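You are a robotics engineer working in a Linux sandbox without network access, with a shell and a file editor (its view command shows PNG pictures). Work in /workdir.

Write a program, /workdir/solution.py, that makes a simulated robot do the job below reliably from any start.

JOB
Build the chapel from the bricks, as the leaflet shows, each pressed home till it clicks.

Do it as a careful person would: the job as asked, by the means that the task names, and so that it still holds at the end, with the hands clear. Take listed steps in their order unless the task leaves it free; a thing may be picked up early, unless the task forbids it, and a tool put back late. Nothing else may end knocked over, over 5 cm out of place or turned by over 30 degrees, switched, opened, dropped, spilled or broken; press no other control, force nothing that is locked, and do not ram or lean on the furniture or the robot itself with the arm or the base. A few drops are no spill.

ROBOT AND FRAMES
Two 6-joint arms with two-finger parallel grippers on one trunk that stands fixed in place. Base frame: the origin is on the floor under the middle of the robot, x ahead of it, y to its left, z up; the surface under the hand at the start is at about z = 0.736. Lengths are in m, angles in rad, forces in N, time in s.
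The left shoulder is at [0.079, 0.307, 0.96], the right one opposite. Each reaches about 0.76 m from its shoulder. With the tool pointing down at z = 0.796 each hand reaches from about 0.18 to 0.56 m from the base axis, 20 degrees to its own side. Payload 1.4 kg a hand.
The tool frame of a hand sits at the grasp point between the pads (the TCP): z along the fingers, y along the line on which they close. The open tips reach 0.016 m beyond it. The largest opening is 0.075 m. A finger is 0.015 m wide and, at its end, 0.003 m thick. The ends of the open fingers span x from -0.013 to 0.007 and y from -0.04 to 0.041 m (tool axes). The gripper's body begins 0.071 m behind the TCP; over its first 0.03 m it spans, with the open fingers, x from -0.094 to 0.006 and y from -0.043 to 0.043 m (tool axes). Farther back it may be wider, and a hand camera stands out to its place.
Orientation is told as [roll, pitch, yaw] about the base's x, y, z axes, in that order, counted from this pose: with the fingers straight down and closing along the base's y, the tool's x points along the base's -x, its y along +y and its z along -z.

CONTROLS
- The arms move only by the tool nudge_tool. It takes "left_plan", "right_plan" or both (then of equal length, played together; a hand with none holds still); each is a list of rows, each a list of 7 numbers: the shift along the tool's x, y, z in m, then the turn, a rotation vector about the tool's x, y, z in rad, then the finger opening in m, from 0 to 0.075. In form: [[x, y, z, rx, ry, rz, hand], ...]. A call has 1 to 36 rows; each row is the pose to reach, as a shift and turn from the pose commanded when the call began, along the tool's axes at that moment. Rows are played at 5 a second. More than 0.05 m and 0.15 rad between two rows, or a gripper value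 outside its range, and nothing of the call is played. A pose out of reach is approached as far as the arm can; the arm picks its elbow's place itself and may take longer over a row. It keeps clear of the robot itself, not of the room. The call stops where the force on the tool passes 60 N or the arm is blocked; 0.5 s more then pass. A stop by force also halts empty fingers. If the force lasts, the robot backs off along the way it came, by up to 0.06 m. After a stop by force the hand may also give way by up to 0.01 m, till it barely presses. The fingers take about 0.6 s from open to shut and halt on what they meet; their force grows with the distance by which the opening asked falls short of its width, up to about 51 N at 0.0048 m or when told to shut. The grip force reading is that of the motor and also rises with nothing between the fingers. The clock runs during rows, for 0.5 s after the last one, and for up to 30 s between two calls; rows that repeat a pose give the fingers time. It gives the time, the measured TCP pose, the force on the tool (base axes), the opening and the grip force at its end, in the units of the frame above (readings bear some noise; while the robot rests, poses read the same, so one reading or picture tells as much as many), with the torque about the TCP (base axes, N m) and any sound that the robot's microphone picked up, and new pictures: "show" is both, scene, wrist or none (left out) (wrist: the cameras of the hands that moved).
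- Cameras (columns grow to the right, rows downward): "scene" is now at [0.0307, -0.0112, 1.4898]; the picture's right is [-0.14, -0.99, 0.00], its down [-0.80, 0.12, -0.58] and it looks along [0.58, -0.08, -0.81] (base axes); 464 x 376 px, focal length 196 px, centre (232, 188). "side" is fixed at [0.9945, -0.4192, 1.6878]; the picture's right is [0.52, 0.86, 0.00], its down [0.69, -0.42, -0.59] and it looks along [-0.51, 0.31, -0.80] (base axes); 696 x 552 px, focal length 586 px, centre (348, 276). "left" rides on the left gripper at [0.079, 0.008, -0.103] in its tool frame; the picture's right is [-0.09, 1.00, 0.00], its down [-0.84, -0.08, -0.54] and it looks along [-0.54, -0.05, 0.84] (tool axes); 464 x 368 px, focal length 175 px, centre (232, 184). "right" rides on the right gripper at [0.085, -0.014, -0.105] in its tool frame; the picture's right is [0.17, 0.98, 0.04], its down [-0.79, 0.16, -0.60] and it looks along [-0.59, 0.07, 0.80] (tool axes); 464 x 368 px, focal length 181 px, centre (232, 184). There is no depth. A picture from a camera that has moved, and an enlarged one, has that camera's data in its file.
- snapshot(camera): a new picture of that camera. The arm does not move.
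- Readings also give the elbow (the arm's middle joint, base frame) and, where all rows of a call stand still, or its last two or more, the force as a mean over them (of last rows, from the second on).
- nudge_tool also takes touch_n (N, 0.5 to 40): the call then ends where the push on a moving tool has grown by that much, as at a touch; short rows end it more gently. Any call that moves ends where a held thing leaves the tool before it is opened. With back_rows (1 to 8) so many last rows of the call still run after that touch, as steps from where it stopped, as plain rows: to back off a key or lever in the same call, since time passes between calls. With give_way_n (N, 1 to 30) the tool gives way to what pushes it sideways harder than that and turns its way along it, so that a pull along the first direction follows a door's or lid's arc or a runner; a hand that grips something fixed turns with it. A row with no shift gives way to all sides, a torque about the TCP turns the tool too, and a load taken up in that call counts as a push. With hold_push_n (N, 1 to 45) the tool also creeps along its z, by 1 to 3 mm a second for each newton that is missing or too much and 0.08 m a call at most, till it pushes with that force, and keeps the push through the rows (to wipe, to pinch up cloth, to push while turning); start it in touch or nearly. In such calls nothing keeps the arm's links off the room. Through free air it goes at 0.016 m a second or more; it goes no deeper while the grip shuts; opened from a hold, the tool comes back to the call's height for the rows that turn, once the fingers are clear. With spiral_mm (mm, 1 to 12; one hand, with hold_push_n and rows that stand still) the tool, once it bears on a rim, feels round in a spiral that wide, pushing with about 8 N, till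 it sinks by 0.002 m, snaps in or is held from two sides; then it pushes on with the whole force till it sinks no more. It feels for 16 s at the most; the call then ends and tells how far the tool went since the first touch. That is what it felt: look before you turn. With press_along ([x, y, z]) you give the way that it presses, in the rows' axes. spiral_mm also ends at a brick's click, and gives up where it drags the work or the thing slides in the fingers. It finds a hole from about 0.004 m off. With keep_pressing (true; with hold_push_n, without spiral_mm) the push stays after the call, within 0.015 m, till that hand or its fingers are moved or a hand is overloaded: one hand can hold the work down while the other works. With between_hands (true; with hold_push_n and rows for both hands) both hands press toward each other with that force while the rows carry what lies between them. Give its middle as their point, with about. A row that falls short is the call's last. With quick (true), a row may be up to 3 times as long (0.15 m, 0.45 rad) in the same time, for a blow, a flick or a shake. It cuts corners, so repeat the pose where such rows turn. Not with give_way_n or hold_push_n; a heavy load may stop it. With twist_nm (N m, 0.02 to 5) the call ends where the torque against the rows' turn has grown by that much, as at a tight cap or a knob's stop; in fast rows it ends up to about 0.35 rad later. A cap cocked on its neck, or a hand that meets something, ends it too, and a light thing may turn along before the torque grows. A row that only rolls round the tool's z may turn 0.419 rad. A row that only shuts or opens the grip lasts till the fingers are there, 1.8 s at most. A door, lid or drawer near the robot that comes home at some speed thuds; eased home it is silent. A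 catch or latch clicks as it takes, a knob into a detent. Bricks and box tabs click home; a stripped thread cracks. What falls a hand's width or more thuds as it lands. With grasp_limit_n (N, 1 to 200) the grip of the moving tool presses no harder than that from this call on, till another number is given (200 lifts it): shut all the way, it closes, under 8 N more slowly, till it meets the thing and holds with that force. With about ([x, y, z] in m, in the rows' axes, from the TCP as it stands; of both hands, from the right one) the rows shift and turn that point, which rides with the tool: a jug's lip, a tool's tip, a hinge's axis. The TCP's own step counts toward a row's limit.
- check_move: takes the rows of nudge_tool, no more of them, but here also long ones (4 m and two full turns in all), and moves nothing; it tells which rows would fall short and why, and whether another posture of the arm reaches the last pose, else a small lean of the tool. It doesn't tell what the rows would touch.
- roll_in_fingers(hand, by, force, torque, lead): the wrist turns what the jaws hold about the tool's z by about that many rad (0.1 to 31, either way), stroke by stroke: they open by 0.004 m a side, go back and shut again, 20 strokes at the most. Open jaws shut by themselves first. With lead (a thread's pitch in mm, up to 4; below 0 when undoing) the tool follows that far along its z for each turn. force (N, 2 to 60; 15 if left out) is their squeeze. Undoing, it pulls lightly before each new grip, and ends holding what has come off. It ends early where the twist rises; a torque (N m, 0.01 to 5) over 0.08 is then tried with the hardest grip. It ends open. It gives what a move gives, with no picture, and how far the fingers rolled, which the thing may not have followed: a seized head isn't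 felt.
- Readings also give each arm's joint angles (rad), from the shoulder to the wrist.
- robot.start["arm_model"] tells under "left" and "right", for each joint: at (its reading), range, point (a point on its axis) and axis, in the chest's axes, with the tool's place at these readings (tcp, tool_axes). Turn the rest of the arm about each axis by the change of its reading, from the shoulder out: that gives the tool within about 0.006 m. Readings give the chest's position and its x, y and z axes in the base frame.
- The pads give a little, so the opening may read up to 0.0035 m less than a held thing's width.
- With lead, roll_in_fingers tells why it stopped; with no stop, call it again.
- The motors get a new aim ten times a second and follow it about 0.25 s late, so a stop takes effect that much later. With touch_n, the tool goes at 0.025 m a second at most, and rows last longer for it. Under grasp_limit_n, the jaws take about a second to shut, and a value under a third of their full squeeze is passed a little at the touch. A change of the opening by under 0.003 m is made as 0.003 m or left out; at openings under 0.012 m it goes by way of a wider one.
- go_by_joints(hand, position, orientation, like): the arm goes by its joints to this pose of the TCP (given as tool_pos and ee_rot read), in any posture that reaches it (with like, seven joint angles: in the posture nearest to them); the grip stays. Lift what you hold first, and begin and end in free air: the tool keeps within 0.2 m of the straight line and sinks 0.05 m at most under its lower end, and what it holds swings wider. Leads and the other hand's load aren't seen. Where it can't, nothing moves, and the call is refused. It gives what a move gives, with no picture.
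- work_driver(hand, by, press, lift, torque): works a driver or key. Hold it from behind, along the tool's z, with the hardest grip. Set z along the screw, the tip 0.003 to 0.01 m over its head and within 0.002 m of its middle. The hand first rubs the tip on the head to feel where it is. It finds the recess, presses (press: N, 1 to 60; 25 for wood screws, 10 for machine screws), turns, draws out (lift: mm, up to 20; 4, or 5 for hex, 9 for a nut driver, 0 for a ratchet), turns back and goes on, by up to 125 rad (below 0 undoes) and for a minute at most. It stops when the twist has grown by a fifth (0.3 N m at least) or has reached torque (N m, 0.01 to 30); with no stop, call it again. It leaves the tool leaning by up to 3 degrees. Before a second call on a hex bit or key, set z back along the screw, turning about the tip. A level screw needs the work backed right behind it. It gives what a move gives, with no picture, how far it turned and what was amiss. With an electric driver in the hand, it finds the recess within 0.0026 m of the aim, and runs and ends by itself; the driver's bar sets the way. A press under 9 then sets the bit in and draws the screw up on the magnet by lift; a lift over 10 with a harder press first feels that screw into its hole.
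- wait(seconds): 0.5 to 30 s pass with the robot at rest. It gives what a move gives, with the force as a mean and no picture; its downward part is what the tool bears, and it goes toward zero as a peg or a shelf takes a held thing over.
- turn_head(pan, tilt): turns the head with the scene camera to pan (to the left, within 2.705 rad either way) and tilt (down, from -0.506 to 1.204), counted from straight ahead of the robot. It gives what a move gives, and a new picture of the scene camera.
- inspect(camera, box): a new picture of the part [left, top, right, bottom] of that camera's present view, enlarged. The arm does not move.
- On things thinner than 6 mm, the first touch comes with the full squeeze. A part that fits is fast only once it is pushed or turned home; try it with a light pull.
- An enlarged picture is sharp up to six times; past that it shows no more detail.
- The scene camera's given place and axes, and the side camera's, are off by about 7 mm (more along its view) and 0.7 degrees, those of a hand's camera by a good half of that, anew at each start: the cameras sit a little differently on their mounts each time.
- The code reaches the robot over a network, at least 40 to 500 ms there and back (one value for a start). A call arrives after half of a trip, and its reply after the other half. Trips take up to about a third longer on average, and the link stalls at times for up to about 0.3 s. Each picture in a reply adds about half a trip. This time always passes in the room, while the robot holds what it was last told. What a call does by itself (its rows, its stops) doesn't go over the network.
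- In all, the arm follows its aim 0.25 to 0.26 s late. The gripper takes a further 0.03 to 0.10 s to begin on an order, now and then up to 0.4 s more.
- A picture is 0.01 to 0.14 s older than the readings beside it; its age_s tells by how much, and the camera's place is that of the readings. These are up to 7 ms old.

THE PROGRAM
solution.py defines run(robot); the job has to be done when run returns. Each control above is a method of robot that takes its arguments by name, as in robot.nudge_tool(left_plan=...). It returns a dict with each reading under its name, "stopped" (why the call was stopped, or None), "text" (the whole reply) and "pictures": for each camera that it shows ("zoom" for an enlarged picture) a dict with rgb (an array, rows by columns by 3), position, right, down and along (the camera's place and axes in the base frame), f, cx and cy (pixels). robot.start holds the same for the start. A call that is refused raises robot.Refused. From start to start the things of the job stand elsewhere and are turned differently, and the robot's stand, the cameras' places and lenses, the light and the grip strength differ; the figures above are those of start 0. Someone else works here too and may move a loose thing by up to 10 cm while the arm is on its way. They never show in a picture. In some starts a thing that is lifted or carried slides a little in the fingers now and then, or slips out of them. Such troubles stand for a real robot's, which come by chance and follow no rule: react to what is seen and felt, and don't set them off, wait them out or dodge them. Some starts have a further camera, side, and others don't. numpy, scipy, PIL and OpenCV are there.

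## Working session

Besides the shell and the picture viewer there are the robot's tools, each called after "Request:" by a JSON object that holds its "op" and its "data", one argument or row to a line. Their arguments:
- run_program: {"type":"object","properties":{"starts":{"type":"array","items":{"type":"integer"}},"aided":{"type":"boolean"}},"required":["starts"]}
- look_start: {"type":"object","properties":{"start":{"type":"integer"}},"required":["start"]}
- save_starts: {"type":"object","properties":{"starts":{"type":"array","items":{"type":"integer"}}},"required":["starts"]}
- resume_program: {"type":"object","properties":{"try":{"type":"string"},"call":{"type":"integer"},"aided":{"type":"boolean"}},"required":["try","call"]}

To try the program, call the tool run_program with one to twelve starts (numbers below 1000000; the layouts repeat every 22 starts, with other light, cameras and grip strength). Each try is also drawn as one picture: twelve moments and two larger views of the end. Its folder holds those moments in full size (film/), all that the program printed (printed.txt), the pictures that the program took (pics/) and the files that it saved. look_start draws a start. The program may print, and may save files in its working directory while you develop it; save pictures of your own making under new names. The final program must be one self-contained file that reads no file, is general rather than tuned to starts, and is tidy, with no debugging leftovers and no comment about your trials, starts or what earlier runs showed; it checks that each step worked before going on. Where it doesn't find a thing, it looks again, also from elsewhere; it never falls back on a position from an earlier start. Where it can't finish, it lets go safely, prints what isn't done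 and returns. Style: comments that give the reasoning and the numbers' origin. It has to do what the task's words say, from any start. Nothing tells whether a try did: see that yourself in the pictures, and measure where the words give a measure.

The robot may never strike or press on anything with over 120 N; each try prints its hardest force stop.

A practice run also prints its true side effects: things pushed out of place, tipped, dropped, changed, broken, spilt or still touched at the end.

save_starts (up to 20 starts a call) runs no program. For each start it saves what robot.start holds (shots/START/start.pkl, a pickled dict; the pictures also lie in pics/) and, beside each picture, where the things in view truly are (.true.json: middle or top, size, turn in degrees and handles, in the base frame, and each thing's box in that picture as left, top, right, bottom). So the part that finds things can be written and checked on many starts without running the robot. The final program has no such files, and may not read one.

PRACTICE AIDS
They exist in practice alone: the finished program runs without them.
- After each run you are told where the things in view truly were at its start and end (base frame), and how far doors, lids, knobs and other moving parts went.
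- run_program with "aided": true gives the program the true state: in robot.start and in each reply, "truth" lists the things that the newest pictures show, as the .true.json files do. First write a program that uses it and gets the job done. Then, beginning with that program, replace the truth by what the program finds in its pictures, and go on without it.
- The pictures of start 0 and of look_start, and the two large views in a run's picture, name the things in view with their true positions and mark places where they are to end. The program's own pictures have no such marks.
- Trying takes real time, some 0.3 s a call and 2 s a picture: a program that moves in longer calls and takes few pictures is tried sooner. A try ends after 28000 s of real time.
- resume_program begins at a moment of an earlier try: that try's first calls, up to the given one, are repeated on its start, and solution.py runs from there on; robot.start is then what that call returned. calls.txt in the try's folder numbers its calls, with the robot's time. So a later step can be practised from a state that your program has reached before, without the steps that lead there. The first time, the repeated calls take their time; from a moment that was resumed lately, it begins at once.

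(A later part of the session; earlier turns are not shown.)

```bash
cd /workdir; cat src/c_survey.py
```

```text
# ---------------------------------------------------------------- finding pieces on the table

def footprint(shape, frame):
    x, y = shape.half
    return apply(frame, [(-x, -y, 0), (x, -y, 0), (x, y, 0), (-x, y, 0)])[:, :2]


def overlap(one, other):
    return cv2.intersectConvexConvex(np.float32(one * 1000), np.float32(other * 1000))[0] * 1e-6


def on_level(view, camera, pixels, height):
    """Where the rays through these pixels meet the level plane at height."""
    rays = view.ray(pixels) @ camera[:3, :3].T
    return camera[:3, 3] + rays * ((height - camera[2, 3]) / rays[..., 2:])


def mosaic(tiles):
    """Joins overlapping enlarged pictures of one camera and focal length into one picture."""
    origin = np.max([(t['cx'], t['cy']) for t in tiles], axis=0)
    shifts = [origin - (t['cx'], t['cy']) for t in tiles]
    size = tuple(int(n) for n in np.max(shifts, axis=0) + tiles[0]['rgb'].shape[1::-1] - 1)
    joined = np.zeros((size[1], size[0], 3), np.uint8)
    filled = np.zeros((size[1], size[0]), bool)
    for tile, (u, v) in zip(tiles, shifts):
        move = np.float32([[1, 0, u], [0, 1, v]])
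        laid = cv2.warpAffine(tile['rgb'], move, size, borderMode=cv2.BORDER_REPLICATE)
        covered = cv2.warpAffine(np.ones(tile['rgb'].shape[:2], np.uint8), move, size, flags=cv2.INTER_NEAREST) > 0
        shared = covered & filled
        # Each picture has its own exposure; a step at a seam would read as an edge.
        gain = np.median((joined[shared] + 1.0) / (laid[shared] + 1.0), axis=0) if shared.any() else 1
        joined[covered & ~filled] = np.clip(laid[covered & ~filled] * gain, 0, 255)
        filled |= covered
    return dict(tiles[0], rgb=joined, cx=origin[0], cy=origin[1])


def cropped(picture, low, high):
    low = np.maximum(low, 0).astype(int)
    return dict(picture, rgb=picture['rgb'][low[1]:int(high[1]), low[0]:int(high[0])],
                cx=picture['cx'] - low[0], cy=picture['cy'] - low[1])


def bare_table(rgb, middle):
    """The table top: the smooth region, free of edges, that covers most of the mask middle."""
    smooth = cv2.GaussianBlur(np.log(rgb.astype(np.float32) + 30), (0, 0), 1.2)
    steep = cv2.magnitude(cv2.Sobel(smooth, -1, 1, 0), cv2.Sobel(smooth, -1, 0, 1)).max(axis=2) * 0.53
    tint = smooth - smooth.mean(axis=2, keepdims=True)
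    coloured = np.abs(tint - np.median(tint[middle], axis=0)).max(axis=2) > 0.1
    busy = cv2.morphologyEx(np.uint8((steep > 0.11) | coloured), cv2.MORPH_CLOSE, np.ones((5, 5), np.uint8))
    _, labels = cv2.connectedComponents(1 - busy, connectivity=4)
    votes = np.bincount(labels[middle])
    votes[0] = 0
    return labels == votes.argmax()


def edge_headings(view, camera, mask, height):
    """The likeliest headings, modulo a quarter turn, of the straight level edges within mask."""
    gx, gy = view.slopes(1.4)
    channel = (gx ** 2 + gy ** 2).argmax(axis=2)[..., None]
    gx, gy = (np.take_along_axis(g, channel, 2)[..., 0][mask] for g in (gx, gy))
    pixels = np.argwhere(mask)[:, ::-1].astype(float)
    strength = np.hypot(gx, gy) + 1e-9
    run = (on_level(view, camera, pixels + np.column_stack([-gy, gx]) / strength[:, None], height)
           - on_level(view, camera, pixels, height))
    degrees = np.degrees(np.arctan2(run[:, 1], run[:, 0])).round().astype(int) % 90
    votes = np.bincount(degrees, np.minimum(strength, 0.5) ** 2, 90)
    votes = sum(np.roll(votes, k) * (4 - abs(k)) for k in range(-3, 4))
    headings = []
    for _ in range(3):
        peak = int(votes.argmax())
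        headings.append(np.radians(peak))
        votes[np.arange(peak - 7, peak + 8) % 90] = 0
    return headings


def silhouette(view, shape, frame, mask=None, value=1):
    mask = np.zeros(view.rgb.shape[:2], np.uint8) if mask is None else mask
    points = apply(frame, np.vstack([shape.corners, shape.studs]))
    if points[:, 2].min() > 0.01:
        cv2.fillConvexPoly(mask, cv2.convexHull(np.int32(view.project(points).round())), value)
    return mask


def grown(mask, by):
    return (cv2.dilate if by > 0 else cv2.erode)(np.uint8(mask), np.ones((2 * abs(by) + 1,) * 2, np.uint8)) > 0


def colour_of(view, shape, frame):
    """Brightness, red over green and blue over green of a fitted shape, as logs against the table's."""
    mask = silhouette(view, shape, frame)
    millimetre = max(1, round(0.001 * view.f / frame[2, 3]))
    inner, around = grown(mask, -millimetre), grown(mask, 20 * millimetre) & ~grown(mask, 8 * millimetre)
    if inner.sum() < 10 or around.sum() < 10:
        return np.zeros(3)
    colours, ground = np.log(view.rgb[inner] + 12.0), np.log(view.rgb[around] + 12.0)
    grey = np.ptp(ground, axis=1) < 0.3
    ground = ground[grey] if grey.sum() > 10 else ground
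    # Glare bleaches a brick's top, so its colour is read from its darker part.
    order = np.argsort(colours.mean(axis=1))
    red, green, blue = colours[order[len(order) // 10:len(order) // 2]].mean(axis=0) - np.median(ground, axis=0)
    return np.array([(red + green + blue) / 3, red - green, blue - green])


# What colour_of gives for each plastic, and how much that varies with light and camera.
COLOURS = {
    'green': ((-0.95, -1.1, -0.85), (0.3, 0.25, 0.25)),
    'red': ((-1.2, 1.65, 0.1), (0.3, 0.3, 0.45)),
    'purple': ((-1.25, 0.52, 0.98), (0.3, 0.15, 0.18)),
    'blue': ((-1.35, -0.55, 0.98), (0.3, 0.2, 0.18)),
    'light blue': ((-0.4, -0.4, 0.22), (0.3, 0.1, 0.1)),
    'yellow': ((-0.9, 0.5, -1.12), (0.3, 0.13, 0.25)),
    'brown': ((-1.6, 0.48, -0.21), (0.3, 0.15, 0.15)),
    'grey': ((-0.75, 0.01, 0.01), (0.25, 0.06, 0.06)),
    'white': ((0.1, 0.04, -0.05), (0.25, 0.06, 0.06)),
    'beige': ((0.3, 0.07, -0.25), (0.3, 0.08, 0.13)),
}


def colour_miss(colour, name):
    """By how many spreads a colour misses a plastic's; glare may add white light, at a price."""
    (level, red, blue), spread = COLOURS[name]
    glare = np.array([0, 0.02, 0.05, 0.1, 0.2, 0.4, 0.8, 1.4])
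    plain = np.array([red, 0, blue]) + level - (red + blue) / 3
    seen = np.log(np.exp(2.2 * plain) + glare[:, None]) / 2.2   # light adds up before the camera's gamma
    seen = np.column_stack([seen.mean(axis=1), seen[:, 0] - seen[:, 1], seen[:, 2] - seen[:, 1]])
    return float(np.sqrt((((seen - colour) / spread) ** 2).sum(axis=1) + 9 * np.sqrt(glare)).min())


# The colours in which each shape lies on the table, spare bricks included.
STOCK = {BASE: ('green',), TILE: ('beige',), PLATE: ('red',), SLOPE: ('red',), B12: ('yellow',), B14: ('yellow',),
         B22: ('brown', 'white', 'light blue', 'grey'), B23: ('grey', 'blue', 'purple'), B24: ('white', 'red')}


class Sighting:
    """A shape found in a picture: its pose in the room, how well it fits and its colour."""

    def __init__(self, view, camera, shape, frame, rows):
        self.shape, self.frame = shape, camera @ frame
        evidence, inside = view.evidence(rows, frame)
        self.quality = np.average(evidence * inside, weights=rows[:, 7])
        if shape is TILE:   # its few edges are easily matched, so its top has to be blank as well
            ghosts = PLATE.outline(inverse(frame)[:3, 3], 0.0015)
            self.quality -= view.evidence(ghosts[ghosts[:, 6] != 0], frame)[0].mean()
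        self.colour = colour_of(view, shape, frame)
        oddness = min(colour_miss(self.colour, name) for name in STOCK[shape])
        # Part of a brick fits a smaller shape as well as the whole fits its own, but is worth less.
        self.worth = (self.quality - 0.42) * rows[:, 7].sum() / (1 + min(oddness / 6, 1) ** 2)


def search_patch(view, camera, mask, table):
    """Tries each small shape near the middle of mask, along the headings of the edges there."""
    to_camera, radius = inverse(camera), 26
    middle = on_level(view, camera, np.argwhere(mask).mean(axis=0)[::-1], table + 0.012)
    headings = edge_headings(view, camera, mask, table + 0.012)
    trials = []
    for shape in SMALL_SHAPES:
        own = []
        for yaw in np.add.outer(headings, np.arange(0, shape.period - 0.1, np.pi / 2)).ravel():
            frame = flat(middle[0], middle[1], table, yaw)
            rows = visible_edges([(shape, np.eye(4))], apply(inverse(frame), camera[:3, 3]), 0.003)
            scores = view.slide(rows, to_camera @ frame, radius, 1)
            shift = np.array(np.unravel_index(scores.argmax(), scores.shape))[::-1] - radius
            frame[:3, 3] = on_level(view, camera, view.project(apply(to_camera, frame[:3, 3])) + shift, table)
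            own.append(((scores.max() - 0.22) * len(rows), shape, frame))
        trials += sorted(own, key=lambda trial: -trial[0])[:2 if shape.sloped else 1]
    best = max(trial[0] for trial in trials)
    sightings = []
    for worth, shape, frame in trials:
        if worth > 0.4 * best:
            rows = visible_edges([(shape, np.eye(4))], apply(inverse(frame), camera[:3, 3]), 0.0015)
            seen = view.refine(rows, to_camera @ frame, (0.003, 0.003, 0.004, 0.005, 0.005, 0.1),
                               reaches=(0.0025, 0.0018, 0.0014, 0.0012))
            sightings.append(Sighting(view, camera, shape, seen, rows))
    return [sighting for sighting in sightings if sighting.quality > 0.62]


def locate(view, parts, frame, radius, spread, turns=(0,), lifts=(0,), blinds=(), keep=3):
    """Finds parts near frame: slides their edges over the picture, then refines the best matches.

    turns and lifts are tried about and along the frame's z. Returns the pose and its quality.
    """
    rows = seen_edges(parts, frame, 0.003, blinds)
    rows = rows[view.inside(view.lay(rows, frame)[1])]
    if len(rows) < 10:
        return frame, 0.0
    rows = rows[np.random.default_rng(0).permutation(len(rows))[:400]]
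    anchor = rows[:, :3].mean(axis=0)
    scale = view.f / apply(frame, anchor)[2]
    shrink = max(1, round(scale * 0.0008))
    reach = max(1, round(radius * scale / shrink))
    peaks = []
    for turn in turns:
        for lift in lifts:
            trial = frame @ pose(anchor + lift * UP, turn * UP) @ pose(-anchor)
            scores = view.slide(rows, trial, reach, shrink)
            start, normal = apply(trial, anchor), trial[:3, 2]
            for _ in range(keep):
                v, u = np.unravel_index(scores.argmax(), scores.shape)
                ray = view.ray(view.project(start) + shrink * (np.array([u, v]) - reach))
                peaks.append((scores[v, u], shifted(trial, ray * (start @ normal) / (ray @ normal) - start)))
                scores[max(v - 5, 0):v + 6, max(u - 5, 0):u + 6] = 0
    results, tried = [], []
    for _, trial in sorted(peaks, key=lambda peak: -peak[0]):
        place = apply(trial, anchor)
        if len(tried) < keep and all(norm(view.project(place) - view.project(other)) > 0.005 * scale for other in tried):
            tried.append(place)
            rows = seen_edges(parts, trial, 0.002, blinds)
            trial = view.refine(rows, trial, spread, reaches=(0.003, 0.0025, 0.002, 0.0015, 0.001))
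            results.append((view.quality(rows, trial), trial))
    frame = max(results, key=lambda result: result[0])[1]
    rows = seen_edges(parts, frame, 0.0012, blinds)
    frame = view.refine(rows, frame, spread, reaches=(0.0012, 0.0008, 0.0006, 0.0005))
    return frame, view.quality(rows, frame)


def locate_on_studs(view, parts, frame, radius, spread, blinds=(), **search):
    """As locate, but also tries the fit one stud further each way: a field of studs matches there nearly as well."""
    def support(at):
        return view.support(seen_edges(parts, at, 0.002, blinds), at)

    best = locate(view, parts, frame, radius, spread, blinds=blinds, **search)
    for _ in range(8):
        others = [locate(view, parts, best[0] @ pose((x * PITCH, y * PITCH, 0)), 0.002, spread, blinds=blinds, keep=1)
                  for x, y in ((1, 0), (-1, 0), (0, 1), (0, -1))]
        other = max(others, key=lambda result: support(result[0]))
        if support(other[0]) <= support(best[0]) + 10:
            break
        best = other
    return best


def locate_widely(view, parts, frame, blinds):
    """Finds studded parts with a camera that may look some 6 degrees away from where it is thought to."""
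    best, spread = (frame, 0.0), (0.02, 0.02, 0.02, 0.1, 0.1, 0.1)
    for pitch, sway in product((0, -0.07, 0.07), repeat=2):
        if best[1] < 0.85:
            other = locate(view, parts, pose(turn=(pitch, sway, 0)) @ frame, 0.012 + 0.06 * norm(frame[:3, 3]), spread,
                           turns=np.radians([-6, -3, 0, 3, 6]), lifts=(-0.012, 0, 0.012), blinds=blinds)
            best = max(best, other, key=lambda result: result[1])
    return locate_on_studs(view, parts, best[0], 0.002, spread, blinds)


class Overview:
    """What a picture from well above shows of the table, at about a pixel to the millimetre."""

    def __init__(self, picture, camera, table):
        self.picture, self.camera, self.table = picture, camera, table
        self.view = View(picture)
        middle = np.zeros(self.view.rgb.shape[:2], np.uint8)
        corners = [(x, y, table) for x, y in ((0.3, -0.3), (0.6, -0.3), (0.6, 0.3), (0.3, 0.3))]
        cv2.fillConvexPoly(middle, np.int32(self.view.project(apply(inverse(camera), corners))), 1)
        self.bare = bare_table(self.view.rgb, middle > 0)
        top = cv2.fillConvexPoly(np.zeros_like(middle), cv2.convexHull(cv2.findNonZero(np.uint8(self.bare))), 1)
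        self.things = top * ~self.bare
        self.outline = self.ground_outline(top)

    def ground_outline(self, mask):
        pixels = cv2.convexHull(cv2.findNonZero(np.uint8(mask)))[:, 0]
        return np.float32(on_level(self.view, self.camera, pixels, self.table)[:, :2])

    def leaflet(self, known):
        """The leaflet as a list of one box, or of none. It is the big thing at the table's far side."""
        mask = self.things.copy()
        for shape, frame in known:
            silhouette(self.view, shape, inverse(self.camera) @ frame, mask, 0)
        count, labels, stats, middles = cv2.connectedComponentsWithStats(np.uint8(grown(grown(mask, -25), 25)))
        far = [k for k in range(1, count) if on_level(self.view, self.camera, middles[k], self.table)[0] > 0.6]
        if not far:
            return []
        blob = labels == max(far, key=lambda k: stats[k, 4])
        self.things = self.things * ~grown(blob, 3)
        # Its foot is the straight part of the blob's lower border; bricks that touch it there are outvoted.
        columns = np.flatnonzero(blob.any(axis=0))
        rows = len(blob) - 1 - blob[::-1, columns].argmax(axis=0)
        border = on_level(self.view, self.camera, np.column_stack([columns, rows]), self.table)
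        pairs = np.random.default_rng(0).integers(len(border), size=(200, 2))
        lines = [flat(*border[a], np.arctan2(*(border[b] - border[a])[1::-1]) - np.pi / 2) for a, b in np.sort(pairs)[:, ::-1]]
        foot = max(lines, key=lambda line: (np.abs(apply(inverse(line), border)[:, 0]) < 0.005).sum())
        along = apply(inverse(foot), border)[:, 1]
        # The card leans back by a good 15 degrees and is 0.3 m high.
        middle = foot @ pose((0, (along.min() + along.max()) / 2, 0), (0, np.radians(15), 0)) @ pose((0.1, 0, 0.16))
        return [(middle, (0.1, np.ptp(along) / 2 + 0.01, 0.18))]

    def base_plate(self, parts):
        """The pose of the base plate with what is built on it, or None."""
        red, green, blue = np.moveaxis(self.view.rgb.astype(np.int16), 2, 0)
        greens = grown(grown(self.things * (green > 1.2 * red + 8) * (green > 1.15 * blue + 8), 7), -7)
        count, labels, stats, _ = cv2.connectedComponentsWithStats(np.uint8(greens))
        best, spread = (0.5, None), (0.01, 0.01, 0.002, 0.01, 0.01, 0.1)
        for label in np.argsort(-stats[1:, 4])[:2] + 1:
            mask = labels == label
            if stats[label, 4] < 1500 or self.bare[grown(mask, 25) & ~mask].mean() < 0.15:
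                continue
            ground = on_level(self.view, self.camera, np.argwhere(mask)[:, ::-1], self.table + THIN)
            (x, y), _, angle = cv2.minAreaRect(np.float32(ground[:, :2]))
            view = View(cropped(self.picture, stats[label, :2] - 120, stats[label, :2] + stats[label, 2:4] + 80))
            for yaw in np.radians(angle) + np.arange(2 if len(parts) == 1 else 4) * np.pi / 2:
                seen, quality = locate(view, parts, inverse(self.camera) @ flat(x, y, self.table, yaw), 0.025,
                                       spread, turns=np.radians([-2, 0, 2]), keep=4)
                if quality > best[0]:
                    best = (quality, view, seen)
        return best[1] and self.camera @ locate_on_studs(best[1], parts, best[2], 0.002, spread)[0]

    def loose_pieces(self, known):
        """Sightings of all small shapes but those in known, a list of (shape, pose)."""
        mask = self.things.copy()
        for shape, frame in known:
            silhouette(self.view, shape, inverse(self.camera) @ frame, mask, 0)
        # Bricks have bare table about them; the pictures on the leaflet do not.
        mask = grown(grown(mask, -4), 4) & (cv2.blur(np.float32(self.bare), (81, 81)) > 0.15)
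        count, labels, stats, _ = cv2.connectedComponentsWithStats(np.uint8(mask))
        trials = []
        for label in range(1, count):
            if stats[label, 4] < 200:
                continue
            pixels = np.argwhere(labels == label)[:, ::-1]
            # A blob too big for one brick may be several that touch: search it cell by cell.
            cell = 110 if stats[label, 4] < 4500 and stats[label, 2:4].max() < 110 else 45
            cells = (pixels - pixels.min(axis=0)) // cell @ (1, 1000)
            for key in np.unique(cells):
                part = pixels[cells == key]
                if len(part) >= 200:
                    low = np.maximum(part.min(axis=0) - 70, 0)
                    view = View(cropped(self.picture, low, part.max(axis=0) + 70))
                    patch = np.zeros(view.rgb.shape[:2], np.uint8)
                    patch[part[:, 1] - low[1], part[:, 0] - low[0]] = 1
                    trials += search_patch(view, self.camera, grown(patch, 2), self.table)
        found, taken = [], [footprint(*part) for part in known]
        for sighting in sorted(trials, key=lambda s: -s.worth):
            ground = footprint(sighting.shape, sighting.frame)
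            if all(overlap(ground, other) < 1e-4 for other in taken):
                own = silhouette(self.view, sighting.shape, inverse(self.camera) @ sighting.frame)
                if self.bare[grown(own, 16) & ~grown(own, 6)].mean() > 0.3 and self.bare[own > 0].mean() < 0.5:
                    found.append(sighting)
                    taken.append(ground)
        return found
```

```bash
cd /workdir; cat src/d_arm.py
```

```text
# ---------------------------------------------------------------- the arms

# The links as robot.start["arm_model"] gives them. Both arms are counted here with the right one's signs.
SIDES = {'left': 1, 'right': -1}
SHOULDER, SHOULDER_OUT = np.array([0.06, 0.3, 0.96]), 0.02
UPPER_ARM, FOREARM, WRIST_LINK = 0.264, np.array([-0.06, 0, 0.245]), 0.074
WRIST_TO_TCP = np.array([0.044, 0, 0.1663])
JOINT_LOW = np.array([-2.58, -1.54, 0.035, -1.536, 0.035, -2.06])
JOINT_HIGH = np.array([2.58, 2.06, 3.05, 1.536, 3.107, 2.06])
FINGERS_DOWN = np.diag([-1.0, 1.0, -1.0])
# Leaning the hand by this much puts the grasp point under the wrist, so a press does not bend the wrist.
UPRIGHT = np.arctan2(WRIST_TO_TCP[0], WRIST_TO_TCP[2])
WIDEST = 0.075


def chain(side, joints):
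    """The tool's pose at these joint angles, and each joint's axis as a point and a direction."""
    turn, shoulder, elbow, pitch, sway, roll = joints
    links = (((SHOULDER[0], side * SHOULDER[1], SHOULDER[2]), (0, 0, 1), turn),
             ((SHOULDER_OUT, 0, 0), (0, 1, 0), shoulder),
             ((0, 0, UPPER_ARM), (0, 1, 0), elbow),
             (FOREARM, (0, 1, 0), pitch - np.pi),
             ((0, 0, -WRIST_LINK), (-1, 0, 0), sway - np.pi / 2),
             ((0, 0, 0), (0, 0, -1), roll))
    frame, axes = np.eye(4), []
    for place, axis, angle in links:
        frame = frame @ pose(place, np.multiply(axis, angle))
        axes.append((frame[:3, 3], frame[:3, :3] @ axis))
    return frame @ pose(turn=FINGERS_DOWN) @ pose(WRIST_TO_TCP), axes


def solve(side, tool):
    """The joint angles for a tool pose, and how much farther the arm could stretch (below 0: too far)."""
    wrist = apply(tool, -WRIST_TO_TCP) - SHOULDER * (1, side, 1)
    turn = np.arctan2(wrist[1], wrist[0])
    hand = flat(0, 0, 0, -turn)[:3, :3] @ tool[:3, :3] @ FINGERS_DOWN
    pitch = np.arctan2(hand[0, 2], hand[2, 2])
    out = np.hypot(wrist[0], wrist[1]) - SHOULDER_OUT + WRIST_LINK * np.sin(pitch)
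    up = wrist[2] + WRIST_LINK * np.cos(pitch)
    fore = norm(FOREARM)
    bend = np.arccos(np.clip((out ** 2 + up ** 2 - UPPER_ARM ** 2 - fore ** 2) / (2 * UPPER_ARM * fore), -1, 1))
    shoulder = np.arctan2(out, up) - np.arctan2(fore * np.sin(bend), UPPER_ARM + fore * np.cos(bend))
    elbow = bend - np.arctan2(FOREARM[0], FOREARM[2])
    joints = (turn, shoulder, elbow, pitch - shoulder - elbow + np.pi,
              np.pi / 2 + np.arcsin(np.clip(hand[1, 2], -1, 1)), -np.arctan2(hand[1, 0], hand[1, 1]))
    return np.array(joints), UPPER_ARM + fore - np.hypot(out, up)


def jacobian(axes, point):
    """How a point that rides with the tool shifts and turns, per joint."""
    return np.array([np.concatenate([np.cross(axis, point - at), axis]) for at, axis in axes]).T


# A finger's outline as the hand's camera shows it, in tool axes with y counted from the pad: from the
# root of the slanted far edge round the tip to the root of the straight near edge.
FINGER_OUTLINE = np.array([(-35.8, 0, -30), (-16.6, 0, 1.6), (-1.6, 0, 17.6), (5.5, 1.7, 16), (6, 2.8, 14.5),
                           (5.9, 7.6, -12.2), (6, 12.8, -25)]) / 1000
FINGER_BODY = np.array([(0, 0, 16), (6, 0, 16), (6, 3, 16), (0, 3, 16), (-16.6, 0, 1.6), (-54, 0, -60),
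                        (6, 0, -60), (6, 27, -60), (-54, 27, -60)]) / 1000
FINGERS = {side: Solid(FINGER_BODY * (1, side, 1)) for side in (-1, 1)}
TIP = np.array([0.003, 0, 0.016])   # midway between the fingers' very ends


def finger_edges(opening):
    """Edge samples of both fingers' outlines; the fingers are darker than anything behind them."""
    rows = []
    for side in (-1, 1):
        corners = (FINGER_OUTLINE + (0, opening / 2, 0)) * (1, side, 1)
        for a, b in zip(corners, corners[1:]):
            count = max(3, int(norm(b - a) / 0.001))
            rows += [(*(a + (b - a) * (k + 0.5) / count), *(b - a) / norm(b - a), -side, 1) for k in range(count)]
    return np.array(rows)


class Arm:
    """One arm: where its tool truly is, what its camera sees, and moves that allow for the joints' friction."""

    # Friction keeps each joint this far (rad) behind its aim; refined from the readings as the arm works.
    USUAL_LAG = np.array([0.007, 0.025, 0.021, 0.018, 0.015, 0.016])
    # A joint has to run at least this far for its lag to be the same every time.
    RUN_UP = np.array([0.012, 0.025, 0.025, 0.025, 0.025, 0.025])

    STIFFNESS = np.array([80.0, 80.0, 80.0, 10.0, 10.0, 10.0])   # N m per rad

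    def __init__(self, robot, name):
        self.robot, self.name, self.side = robot, name, SIDES[name]
        self.forget()
        self.lags = {way: self.USUAL_LAG.copy() for way in (-1, 1)}
        self.way = np.ones(6)
        self.aim = None            # the joint angles last commanded; None after a call that ended early
        self.opening = WIDEST
        self.clicks = 0            # how many have been heard in this arm's calls
        self.note(robot.start)
        self.lens = robot.start['pictures'][name]
        self.mount = self.told_mount = inverse(chain(self.side, self.joints)[0]) @ View(self.lens).frame
        self.knows_fingers = False

    def forget(self):
        self.error = np.zeros(9)   # the six joints' zero errors and the shoulder's shift
        self.sightings = []

    def listen(self, reply):
        self.clicks += 'click' in (reply.get('heard') or '')
        return reply

    def note(self, reply):
        self.reply = self.listen(reply)
        turn = Rotation.from_euler('xyz', reply[self.name + '_ee_rot']).as_matrix() @ FINGERS_DOWN
        self.joints = solve(self.side, pose(reply[self.name + '_tool_pos'], turn))[0]
        self.width = reply[self.name + '_width']
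        return reply

    def tool_at(self, joints):
        return shifted(chain(self.side, joints + self.error[:6])[0], self.error[6:])

    @property
    def tool(self):
        return self.tool_at(self.joints)

    @property
    def camera(self):
        return self.tool @ self.mount

    def joints_for(self, tool):
        return solve(self.side, shifted(tool, -self.error[6:]))[0] - self.error[:6]

    def radius(self, points):
        """How far points are from the upright axis that the arm turns about."""
        return norm(points[..., :2] - SHOULDER[:2] * (1, self.side) - self.error[6:8])

    def outward(self, points):
        away = (points - SHOULDER * (1, self.side, 1) - self.error[6:]) * (1, 1, 0)
        return away / norm(away)[..., None]

    def reaches(self, tool, spare=0.004):
        """Whether the pose is in reach, with room in every joint for the lag and the run-up."""
        joints, slack = solve(self.side, shifted(tool, -self.error[6:]))
        joints = joints - self.error[:6]
        return slack > spare and joints[2] > 0.38 and (joints > JOINT_LOW + 0.08).all() and (joints < JOINT_HIGH - 0.08).all()

    # ------------------------------------------------------------ seeing

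    def look(self, point, reach):
        """An enlarged picture that shows at least reach on every side of a point in the room."""
        lens, point = self.lens, apply(inverse(self.camera), point)
        size = np.array(lens['rgb'].shape[1::-1], float)
        depth = max(point[2], 0.03)
        half = size / 2 * np.clip(reach / depth * lens['f'] / (size[1] / 2), 1 / 5.5, 1)
        middle = np.clip(lens['f'] * point[:2] / depth + (lens['cx'], lens['cy']), half, size - half)
        box = np.concatenate([middle - half, middle + half]).tolist()
        for _ in range(3):   # after a fast move the arm creeps on for a while, and a picture is older than its pose
            view = View(self.listen(self.robot.inspect(camera=self.name, box=box))['pictures']['zoom'])
            crept = norm(view.frame[:3, 3] - (chain(self.side, self.joints)[0] @ self.told_mount)[:3, 3])
            if crept > .0008: log('    crept', crept * 1000)  #D
            self.joints = solve(self.side, view.frame @ inverse(self.told_mount))[0]
            if crept < 0.002:
                break
        return view

    def blinds(self, opening=None):
        """The fingers as things that hide others, in the camera's frame."""
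        half = (self.width if opening is None else opening) / 2
        return [(FINGERS[side], inverse(self.mount) @ pose((0, side * half, 0)), 0.001) for side in (-1, 1)]

    def find_own_fingers(self):
        """Fits the open fingers' outline, which tells how the camera truly sits on its bracket."""
        view, rows = self.look(self.tool[:3, 3], 0.046), finger_edges(self.width)
        told, tries = inverse(self.told_mount), []
        for lift in (-0.006, 0, 0.006):
            frame = shifted(told, lift * told[:3, 3] / norm(told[:3, 3]))
            scores = view.slide(rows, frame, 30, 2)
            shift = np.array(np.unravel_index(scores.argmax(), scores.shape))[::-1] - 30
            frame = shifted(frame, np.append(shift * 2 * frame[2, 3] / view.f, 0))
            frame = view.refine(rows, frame, [0.004] * 3 + [0.007] * 3, prior=told)
            tries.append((view.quality(rows, frame), frame))
        quality, frame = max(tries, key=lambda attempt: attempt[0])
        if quality > 0.75:
            self.mount = inverse(frame)
        return quality > 0.75

    def learn(self, seen, known, doubt):
        """Refits the arm's errors to one more sighting: a pose in the camera's frame that is known in the room.

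        doubt holds the uncertainty of the known pose: three shifts and three turns, in the room's axes.
        """
        self.sightings.append((self.joints, self.mount @ seen, known, np.array(doubt)))
        usual = np.array([0.02, 0.025, 0.025, 0.04, 0.04, 0.05, 0.02, 0.02, 0.015])
        for _ in range(3):
            matrix, vector = np.diag(usual ** -2), -self.error / usual ** 2
            for joints, relative, truth, spread in self.sightings[-60:]:
                tool, axes = chain(self.side, joints + self.error[:6])
                placed = tool @ relative
                miss = np.concatenate([truth[:3, 3] - placed[:3, 3] - self.error[6:], turn_of(truth @ inverse(placed))])
                rates = np.hstack([jacobian(axes, placed[:3, 3]), np.eye(6, 3)])
                weight = spread ** -2 / (1 + (miss / spread / 4) ** 2)
                matrix, vector = matrix + rates.T @ (rates * weight[:, None]), vector + rates.T @ (weight * miss)
            self.error = self.error + np.linalg.solve(matrix, vector)

    # ------------------------------------------------------------ moving

    def jump(self, joints):
        """Commands an absolute pose, after which the aim is known again."""
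        tool = chain(self.side, joints)[0]
        angles = Rotation.from_matrix(tool[:3, :3] @ FINGERS_DOWN).as_euler('xyz')
        self.note(self.robot.go_by_joints(hand=self.name, position=tool[:3, 3].tolist(), orientation=angles.tolist()))
        self.aim = None if self.reply['stopped'] else np.array(joints, float)

    def play(self, path, opening=None, **options):
        """Commands a path of joint angles, one row each or more where a step is too long for a row."""
        if self.aim is None:
            self.jump(self.joints)
        if opening is not None:
            self.opening = float(np.clip(opening, 0, WIDEST))
        steps = [(self.aim, chain(self.side, self.aim)[0])]
        for joints in path:
            start, count = steps[-1][0], 1
            while True:
                between = [start + (joints - start) * (k + 1) / count for k in range(count)]
                frames = [steps[-1][1]] + [chain(self.side, angles)[0] for angles in between]
                moves = [inverse(a) @ b for a, b in zip(frames, frames[1:])]
                excess = max(max(norm(move[:3, 3]) / 0.047, norm(turn_of(move)) / 0.13) for move in moves)
                if excess <= 1:
                    break
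                count = max(count + 1, int(count * excess))
            steps += zip(between, frames[1:])
        while len(steps) > 1:
            rows, back = [], inverse(steps[0][1])
            for _, frame in steps[1:37]:
                turn = turn_of(back @ frame)
                if norm(turn) > 1.6:   # beyond this, rotation vectors differ by more than the turns between them
                    break
                rows.append([*(back @ frame)[:3, 3].tolist(), *turn.tolist(), self.opening])
            steps = steps[len(rows):]
            self.note(self.robot.nudge_tool(**{self.name + '_plan': rows}, **options))
            self.aim = steps[0][0]
            if self.reply['stopped'] or 'out of reach' in self.reply['text']:
                self.aim = None
                break
        return self.reply

    def lag(self, way):
        return way * np.where(way > 0, self.lags[1], self.lags[-1])

    def ease_onto(self, tool, back, opening=None):
        """Comes to a pose from the offset back, with every joint running steadily one way.

        The joints then trail their aims by the same angles each time, which are added to the aims.
        That repeats to about half a millimetre, where small corrections in place would stick and jump.
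        """
        end = self.joints_for(tool)
        run = end - self.joints_for(shifted(tool, back))
        self.way = np.where(np.abs(run) > 0.003, np.sign(run), self.way)
        start = end - self.way * np.maximum(np.abs(run), self.RUN_UP)
        path = [start + self.lag(-self.way)] * 2
        path += [end + (start - end) * share + self.lag(self.way) for share in (0.8, 0.55, 0.3, 0.1, 0, 0)]
        self.play(path, opening)
        if self.aim is not None:
            trailing = np.clip((self.aim - self.joints) * self.way, -0.01, 0.05)
            for way, lags in self.lags.items():
                lags += 0.3 * (trailing - lags) * (self.way == way)
        return self.reply

    def follow(self, path, opening=None, pace=1.0):
        """Runs straight, in joint angles, to each point of path, with every running joint's aim leading by its lag.

        The row that takes up the slack before each leg also keeps the trailing arm from cutting the corner.
        pace is the most that a joint turns in a row.
        """
        aims, start = [], self.joints
        for end in path:
            lead = self.lag(np.sign(end - start) * (np.abs(end - start) > 0.003))
            if lead.any():
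                aims += list(np.linspace(start, end, 2 + int(np.abs(end - start).max() / pace)) + lead)
                start = end
        return self.play(aims + aims[-1:] * 2 or [start], opening)

    def glide(self, tool, opening=None):
        """Goes gently and straight to a pose nearby."""
        return self.follow([self.joints_for(tool)], opening, 0.05)

    def pushing(self, force, point, joints):
        """How far the joints' aims have to lead for the hand to push with force at a point in the room."""
        axes = chain(self.side, joints + self.error[:6])[1]
        return jacobian(axes, point - self.error[6:])[:3].T @ force / self.STIFFNESS

    def grip(self, opening, rows=1, **options):
        if self.aim is None:
            self.jump(self.joints)
        return self.play([self.aim] * rows, opening, **options)

    def wait(self, seconds=0.5):
        return self.note(self.robot.wait(seconds=seconds))
```

```bash
cd /workdir; cat src/e_room.py
```

```text
# ---------------------------------------------------------------- keeping clear of things

# Plans are made in the head camera's picture of the room, raised or lowered till the table is this high.
# How each arm truly stands to that picture, its height included, it learns from its own camera.
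TABLE = 0.74


class Boxes:
    """Obstacles, each given as the pose of its middle and its half sizes."""

    def __init__(self, boxes):
        backs = np.array([inverse(frame)[:3] for frame, _ in boxes])
        self.turns, self.shifts = backs[:, :, :3].transpose(0, 2, 1), backs[:, None, :, 3]
        self.halves = np.array([half for _, half in boxes])[:, None]

    def gap(self, balls):
        """The narrowest gap to any of the balls, which are rows of middle and radius."""
        beyond = np.abs(balls[:, :3] @ self.turns + self.shifts) - self.halves
        return (norm(np.maximum(beyond, 0)) + np.minimum(beyond.max(axis=2), 0) - balls[:, 3]).min()


def box_of(shape, frame):
    return frame @ pose(UP * shape.top / 2), (*shape.half, shape.top / 2)


def carried(frame, balls):
    return np.column_stack([apply(frame, balls[:, :3]), balls[:, 3]])


def underside(shape):
    """Points all over a shape's underside, as balls of no size."""
    x, y = (np.linspace(-half, half, int(half / 0.008) + 2) for half in shape.half)
    return np.array([(u, v, 0, 0) for u in x for v in y])


# The beam that carries the arms, and the arms' feet, as far out as check_move keeps the hand from them.
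ROBOT_BODY = Boxes([(pose((0, 0, 0.75)), (0.156, 0.46, 0.105))]
                   + [(pose((SHOULDER[0], side * SHOULDER[1], 0.9)), (0.05, 0.05, 0.1)) for side in (-1, 1)])
# Balls that cover a finger (y counted from its pad) and the gripper's body; in tool axes, in mm.
FINGER_BALLS = np.array([(2, 1.5, 13, 4), (1, 3, 1, 5), (-11, 2, 1, 5), (0, 4, -13, 6), (-18, 3, -13, 6),
                         (-3, 8, -30, 10), (-26, 6, -30, 10), (-8, 13, -52, 14), (-38, 11, -52, 14),
                         (-74, 10, -64, 16)]) / 1000
GRIPPER_BALLS = np.array([(-72, -22, -86, 24), (-72, 22, -86, 24), (-16, -22, -86, 24), (-16, 22, -86, 24),
                          (-44, 0, -115, 36), (-44, 0, -165, 42), (20, 0, -130, 12), (55, 0, -125, 12)]) / 1000


def hand_balls(arm, opening):
    """The fingers, the gripper and its camera, whose housing lies 2 cm behind the lens; in tool axes."""
    finger = FINGER_BALLS + (0, opening / 2, 0, 0)
    return np.vstack([finger, finger * (1, -1, 1, 1), GRIPPER_BALLS, (*apply(arm.mount, (0, 0, -0.02)), 0.019)])


def clearance(arm, joints, hand, boxes):
    """How clear the arm is, at these joint angles, of the boxes and of the robot's own body."""
    tool, axes = chain(arm.side, joints + arm.error[:6])
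    elbow, pitch, wrist = (axes[joint][0] for joint in (2, 3, 4))
    links = [wrist + 0.05 * axes[4][1], wrist - 0.05 * axes[4][1]] + [pitch + (elbow - pitch) * k / 4 for k in range(4)]
    balls = np.vstack([carried(tool, hand), np.column_stack([links, np.full(6, 0.04)])])
    # The robot guards its body by the readings, not by where the hand truly is.
    own = ROBOT_BODY.gap(carried(chain(arm.side, joints)[0], hand)) - 0.006
    return min(boxes.gap(balls + (*arm.error[6:], 0)), own)


def fits(arm, tool, opening, boxes, margin=0.006):
    return arm.reaches(tool) and clearance(arm, arm.joints_for(tool), hand_balls(arm, opening), boxes) > margin


def drawn_in(arm, tool, by):
    """The pose moved toward the arm's own axis."""
    return shifted(tool, -by * arm.outward(tool[:3, 3]))


def find_route(arm, goal, hand, boxes):
    """Joint angles that lead up, across and down to goal; as low and short as is clear. Or None."""
    ends = (arm.tool, goal)
    lowest = [(carried(end, hand)[:, 2] - hand[:, 3]).min() - TABLE for end in ends]
    first, last = arm.joints, arm.joints_for(goal)
    # Under way the hand strays up to a centimetre from its path; at the ends it may be closer to things.
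    at_ends = [min(clearance(arm, joints, hand, boxes) - 0.003, 0.012) for joints in (first, last)]
    for height, pull in sorted(product(np.arange(0.02, 0.27, 0.02), (0, 0.07, 0.14)), key=sum):
        corners = []
        for end, low in zip(ends, lowest):
            raised = shifted(end, UP * max(height - low, 0))
            options = (drawn_in(arm, raised, by) for by in np.arange(pull, 0.3, 0.02))
            corners.append(next((arm.joints_for(tool) for tool in options if arm.reaches(tool, 0.002)), None))
        if corners[0] is None or corners[1] is None:
            continue
        legs = ((corners[0], corners[1], 0.016), (first, corners[0], at_ends[0]), (last, corners[1], at_ends[1]))
        if all(clearance(arm, a + (b - a) * share, hand, boxes) > margin for a, b, margin in legs
               for share in np.linspace(1, 0, 2 + int(np.abs(b - a).max() / 0.04))):
            return corners + [last]
    return None


# ---------------------------------------------------------------- how to hold things

# hand is the tool's pose in the piece's frame; width is what the fingers shut on, opening what they come with.
Grasp = namedtuple('Grasp', 'hand width opening lean')
LOOK_HEIGHT = 0.04     # from this far above a grasp the open fingers clear the loose bricks
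HOVER_HEIGHT = 0.034   # a brick held this far above its place clears the studs of its neighbour
PRESS_LIMIT = 46       # the task gives 38 N as the most that a push fit takes; the friction eats some
# Leaning the hand outward lengthens the reach; standing it up keeps its camera off the robot's body.
CARRY_LEANS = (UPRIGHT, *np.radians([25, 0, 33, -12, 40, 45, 50]))
SWINGS = np.radians([0, 40, -40, 80, -80])


def hand_pose(tip, heading, lean=UPRIGHT, twist=0):
    """The tool's pose with the fingertips at tip, leaning toward heading, the way its camera looks."""
    return (flat(*tip, heading) @ pose(turn=(0, -lean, 0)) @ pose(turn=(0, 0, twist))
            @ pose(turn=FINGERS_DOWN) @ pose(-TIP))


def grasps_of(shape, lean=UPRIGHT, crosswise=False):
    """The ways to hold a piece by its long sides; with crosswise, by its ends too."""
    if shape is BASE:
        # Too wide for the hand, so it is pinched by two studs that lie diagonally about its middle.
        across = np.sqrt(2) * PITCH
        return [Grasp(flat(0, 0, THIN, heading) @ hand_pose((-0.0015, 0, 0.0005), 0, lean),
                      across + 2 * STUD_RADIUS, 2 * across - 0.0035, lean) for heading in np.pi / 4 * np.arange(1, 8, 2)]
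    grasps = []
    for quarter in range(4):
        length, width = shape.half[::-1] if quarter % 2 else shape.half
        if width <= length or crosswise and not shape.sloped:
            # The pads bear about 2 mm beyond the fingertips. The tips stay above the studs beside the piece's place.
            middle = np.array([0.004 * shape.sloped, 0, 0.009 if shape.height > THIN else 0.0022])
            reach = -0.002 if lean < 0.7 else min(0.010 - length, 0.0)   # at full stretch, take the near end
            hand = flat(*middle, quarter * np.pi / 2) @ hand_pose((reach, 0, 0), 0, lean)
            grasps.append(Grasp(hand, 2 * width, min(2 * width + 0.02, WIDEST), lean))
    return grasps


def facing(arm, grasp, spot, swing):
    """The pose of a piece at spot that has the hand which holds it heading outward, but for swing."""
    heading = np.arctan2(*arm.outward(spot)[1::-1]) + swing
    return flat(*spot, heading - np.arctan2(-grasp.hand[0, 1], grasp.hand[1, 1]))


def can_take(arm, frame, grasp, boxes):
    tool = frame @ grasp.hand
    return all(fits(arm, shifted(tool, UP * lift), grasp.opening, boxes) for lift in (0, LOOK_HEIGHT))


def can_build(arm, place, grasp):
    """Whether the arm can hover over a place and press on it, with aims that then lie far beneath the tool."""
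    tool = place @ grasp.hand
    if not (arm.reaches(tool, 0.01) and arm.reaches(shifted(tool, UP * HOVER_HEIGHT), 0.006)):
        return False
    joints, hand = arm.joints_for(tool), hand_balls(arm, grasp.width + 0.016)
    pressing = joints + arm.pushing(-UP * PRESS_LIMIT, place[:3, 3], joints)
    return all(ROBOT_BODY.gap(carried(chain(arm.side, angles)[0], hand)) > 0.015 for angles in (joints, pressing))


def same_places(step):
    """A step's place on the base plate, in each turn that looks the same."""
    return [step.slot @ flat(0, 0, 0, turn) for turn in np.arange(0, 2 * np.pi - 0.1, step.shape.period)]


# ---------------------------------------------------------------- the table and what to move where

class Piece:
    def __init__(self, shape, colour, frame):
        self.shape, self.colour, self.frame = shape, colour, frame
        self.name = f'{colour} {shape.name}'
        self.surveyed = True   # the pose is the head's, not a hand's


def named(sightings, stock):
    """Pieces from sightings; stock lists the (shape, colour) that should be there, and each is given out once."""
    misses = np.array([[colour_miss(seen.colour, colour) ** 2 - 30 * seen.quality if seen.shape is shape else 1e6
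                        for shape, colour in stock] for seen in sightings]).reshape(-1, len(stock))
    return [Piece(*stock[b], flat(*sightings[a].frame[:2, 3], TABLE, yaw_of(sightings[a].frame))) for a, b in zip(*linear_sum_assignment(misses)) if misses[a, b] < 60]


class Room:
    """What is known of the table, and the plans that follow from it."""

    def __init__(self):
        self.arms = []
        self.outline = None    # the table's corners
        self.leaflet = []      # as a box, if one is seen
        self.plate = None      # the base plate, as a Piece
        self.loose = []
        self.built = 0         # how many of the chapel's pieces are home

    def boxes(self, without=(), site=None, built=None):
        """The obstacles; with site and built, as they will be when the chapel stands there, that far built."""
        boxes = [box_of(piece.shape, piece.frame) for piece in self.loose if piece not in without]
        if self.plate not in without:
            site = self.plate.frame if site is None else site
            boxes += [box_of(shape, site @ slot) for shape, slot in chapel_parts(self.built if built is None else built)]
        # The table itself is set 12 mm low, as the fingertips have to come right down to it.
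        return Boxes(boxes + self.leaflet + [(pose((0.5, 0, TABLE - 0.112)), (1, 1, 0.1))])

    def queue(self):
        """For each step still to do, the loose piece that it will use, or None."""
        pieces = []
        for shape, colour, _ in CHAPEL[self.built:]:
            pieces.append(next((p for p in self.loose if (p.shape, p.colour) == (shape, colour) and p not in pieces), None))
        return pieces

    def direct(self, frame, step, site, boxes):
        """The ways, as (effort, arm, grasp, slot), to take a piece that lies at frame and press it home."""
        for arm, grasp in product(self.arms, grasps_of(step.shape)):
            if arm.radius(frame[:3, 3]) < 0.56 and can_take(arm, frame, grasp, boxes):
                for slot in same_places(step):
                    if can_build(arm, site @ slot, grasp):
                        rolls = [abs(arm.joints_for(at @ grasp.hand)[5]) for at in (frame, site @ slot)]
                        yield 0.3 * rolls[0] + rolls[1] + 5 * arm.radius(site[:3, 3]), arm, grasp, slot

    def at_its_turn(self, piece, site):
        """The step that a piece is for, and the obstacles as they will be then."""
        queue = self.queue()
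        turn = queue.index(piece)
        return CHAPEL[self.built + turn], self.boxes(queue[:turn + 1], site, self.built + turn)

    def is_handy(self, piece, site):
        step, boxes = self.at_its_turn(piece, site)
        return any(self.direct(piece.frame, step, site, boxes))

    def holds(self, piece, frame, boxes):
        """The ways, as (arm, grasp), to take a piece that lies at frame just to carry it; the most upright first."""
        arms = sorted(self.arms, key=lambda arm: arm.radius(frame[:3, 3]))
        # Stood upright, the fingers' slanted edges would come down on the base plate's studs.
        for lean, arm in product([lean for lean in CARRY_LEANS if lean > 0 or piece.shape is not BASE], arms):
            for grasp in sorted(grasps_of(piece.shape, lean, True), key=lambda grasp: grasp.width):
                if arm.radius(frame[:3, 3]) < 0.74 and can_take(arm, frame, grasp, boxes):
                    yield arm, grasp

    def free_spots(self, piece, site):
        """Places on the table with room about them, the best for setting this piece down first."""
        spots = np.array(list(product(np.arange(0.24, 0.58, 0.02), np.arange(-0.64, 0.65, 0.02), [TABLE])))
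        spots = spots[[cv2.pointPolygonTest(self.outline, (x, y), True) > 0.08 for x, y, _ in spots]]
        room = np.min([norm(spots - other.frame[:3, 3]) - other.shape.radius for other in self.loose if other is not piece]
                      + [off_plate(frame, spots) - 0.01 for frame in (site, self.plate.frame)], axis=0) - piece.shape.radius
        radius = np.min([arm.radius(spots) for arm in self.arms], axis=0)
        cost = (norm(spots - piece.frame[:3, 3]) + 5 * np.maximum(0.05 - room, 0)
                + 2 * np.maximum(0.17 - norm(spots - site[:3, 3]), 0) + 2 * np.maximum(np.abs(radius - 0.38) - 0.07, 0))
        return spots[[k for k in np.argsort(cost) if room[k] > 0.022 and 0.24 < radius[k] < 0.51]]

    def detour(self, piece, site):
        """(arm, grasp, pose) that carries a piece to where it is handy for building; None if there is none."""
        now = self.boxes([piece])
        step, then = self.at_its_turn(piece, site)
        holds = list(islice(self.holds(piece, piece.frame, now), 5))
        builders = [arm for arm in self.arms if any(can_build(arm, site @ slot, grasp) for slot in same_places(step)
                                                    for grasp in grasps_of(step.shape))]
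        spots = [spot for spot in self.free_spots(piece, site) if any(arm.radius(spot) < 0.51 for arm in builders)]
        for spot, (arm, grasp), swing in product(spots[:60], holds, SWINGS):
            frame = facing(arm, grasp, spot, swing)
            # The piece will not come down just there, so the spot has to serve a little off as well.
            if can_take(arm, frame, grasp, now) and all(any(self.direct(frame @ off, step, site, then)) for off in ASTRAY):
                return arm, grasp, frame
        return None

    def spot_for(self, arm):
        """Any free pose on the table to which the arm can bring the piece that it holds; None if there is none."""
        boxes = self.boxes([arm.piece])
        for spot, swing in product(self.free_spots(arm.piece, self.plate.frame), SWINGS):
            frame = facing(arm, arm.grasp, spot, swing)
            if can_take(arm, frame, arm.grasp, boxes):
                return frame
        return None

    def in_the_way(self, site):
        return [piece for piece in self.loose
                if off_plate(site, np.pad(footprint(piece.shape, piece.frame), ((0, 0), (0, 1)))).min() < 0.016]

    def suits(self, site):
        """Whether one arm or the other can do each of the remaining steps with the base plate at site."""
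        return all(any(can_build(arm, site @ slot, grasp) for arm in self.arms for slot in same_places(step)
                       for grasp in grasps_of(step.shape)) for step in CHAPEL[self.built:][::-1])

    def plate_carry(self, site):
        """(arm, grasp, pose) that carries the bare base plate to site, either way round, once that is cleared. Or None."""
        boxes = self.boxes([self.plate] + self.in_the_way(site))
        return next(((arm, grasp, frame) for arm, grasp in self.holds(self.plate, self.plate.frame, boxes)
                     for frame in (site, site @ flat(0, 0, 0, np.pi)) if can_take(arm, frame, grasp, boxes)), None)

    def choose_site(self):
        """Where to build: well within reach, if possible of both arms, with the fewest pieces to carry twice."""
        here, wanted = self.plate.frame, [piece for piece in self.queue() if piece]
        grid = list(product(np.arange(0.3, 0.5, 0.01), np.arange(-0.4, 0.41, 0.02), np.radians(np.arange(-180, 0, 15))))
        x, y, yaw = np.array([(*here[:2, 3], yaw_of(here))] + grid).T
        middle, along = np.column_stack([x, y, 0 * x + TABLE]), np.column_stack([np.cos(yaw), np.sin(yaw), 0 * x])
        across = np.cross(UP, along)
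        # The hand reaches 0.53 m from its arm's axis at the foot of the wall, and 0.47 m over the cross.
        ends = [middle + PITCH * (across + sign * 2.5 * along) for sign in (-1, 1)]
        serves = [(np.maximum(*map(arm.radius, ends)) < 0.505) & (np.abs(arm.radius(middle) - 0.36) < 0.09) for arm in self.arms]
        cost = np.where(np.any(serves, axis=0), 2 * norm(middle - here[:3, 3]) + 1.5 * (np.arange(len(x)) > 0), np.inf)
        for piece in self.loose:
            offsets = np.pad(footprint(piece.shape, piece.frame), ((0, 0), (0, 1)))[:, None] - middle
            beyond = [np.abs((offsets * axis).sum(axis=2)) - half for axis, half in zip((along, across), BASE.half)]
            blocks = np.maximum(*beyond).min(axis=0) < 0.017
            blocks[0] = False
            if piece in wanted:
                near = np.any([served & (arm.radius(piece.frame[:3, 3]) < 0.53) for arm, served in zip(self.arms, serves)], axis=0)
                crowded = norm(middle - piece.frame[:3, 3]) < 0.07 + 0.005 * wanted.index(piece)
                cost += np.where(blocks | ~near, 1, 0.5 * crowded)
            else:
                cost[blocks] = np.inf   # spare bricks stay where they are
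        # A wall that runs toward the arm is the easiest to fit bricks to; handing pieces over takes room.
        cost += sum(served * 0.7 * norm(np.cross(along, arm.outward(middle))) for arm, served in zip(self.arms, serves))
        cost += 2 * ~np.all(serves, axis=0)
        for k in np.argsort(cost)[:400]:
            site = flat(*middle[k], yaw[k])
            if np.isfinite(cost[k]) and (self.suits(site) if k == 0 else
                                         all(self.suits(site @ off) for off in ASTRAY) and self.plate_carry(site)):
                return site
        return None


# How far from its aim a thing may come to lie when it is set down.
ASTRAY = (flat(0.005, 0.005, 0, 0.06), flat(-0.005, -0.005, 0, -0.06))


def off_plate(site, points):
    """How far points lie outside the base plate's outline, if it were at site."""
    return (np.abs(apply(inverse(site), points)[:, :2]) - BASE.half).max(axis=1)
```

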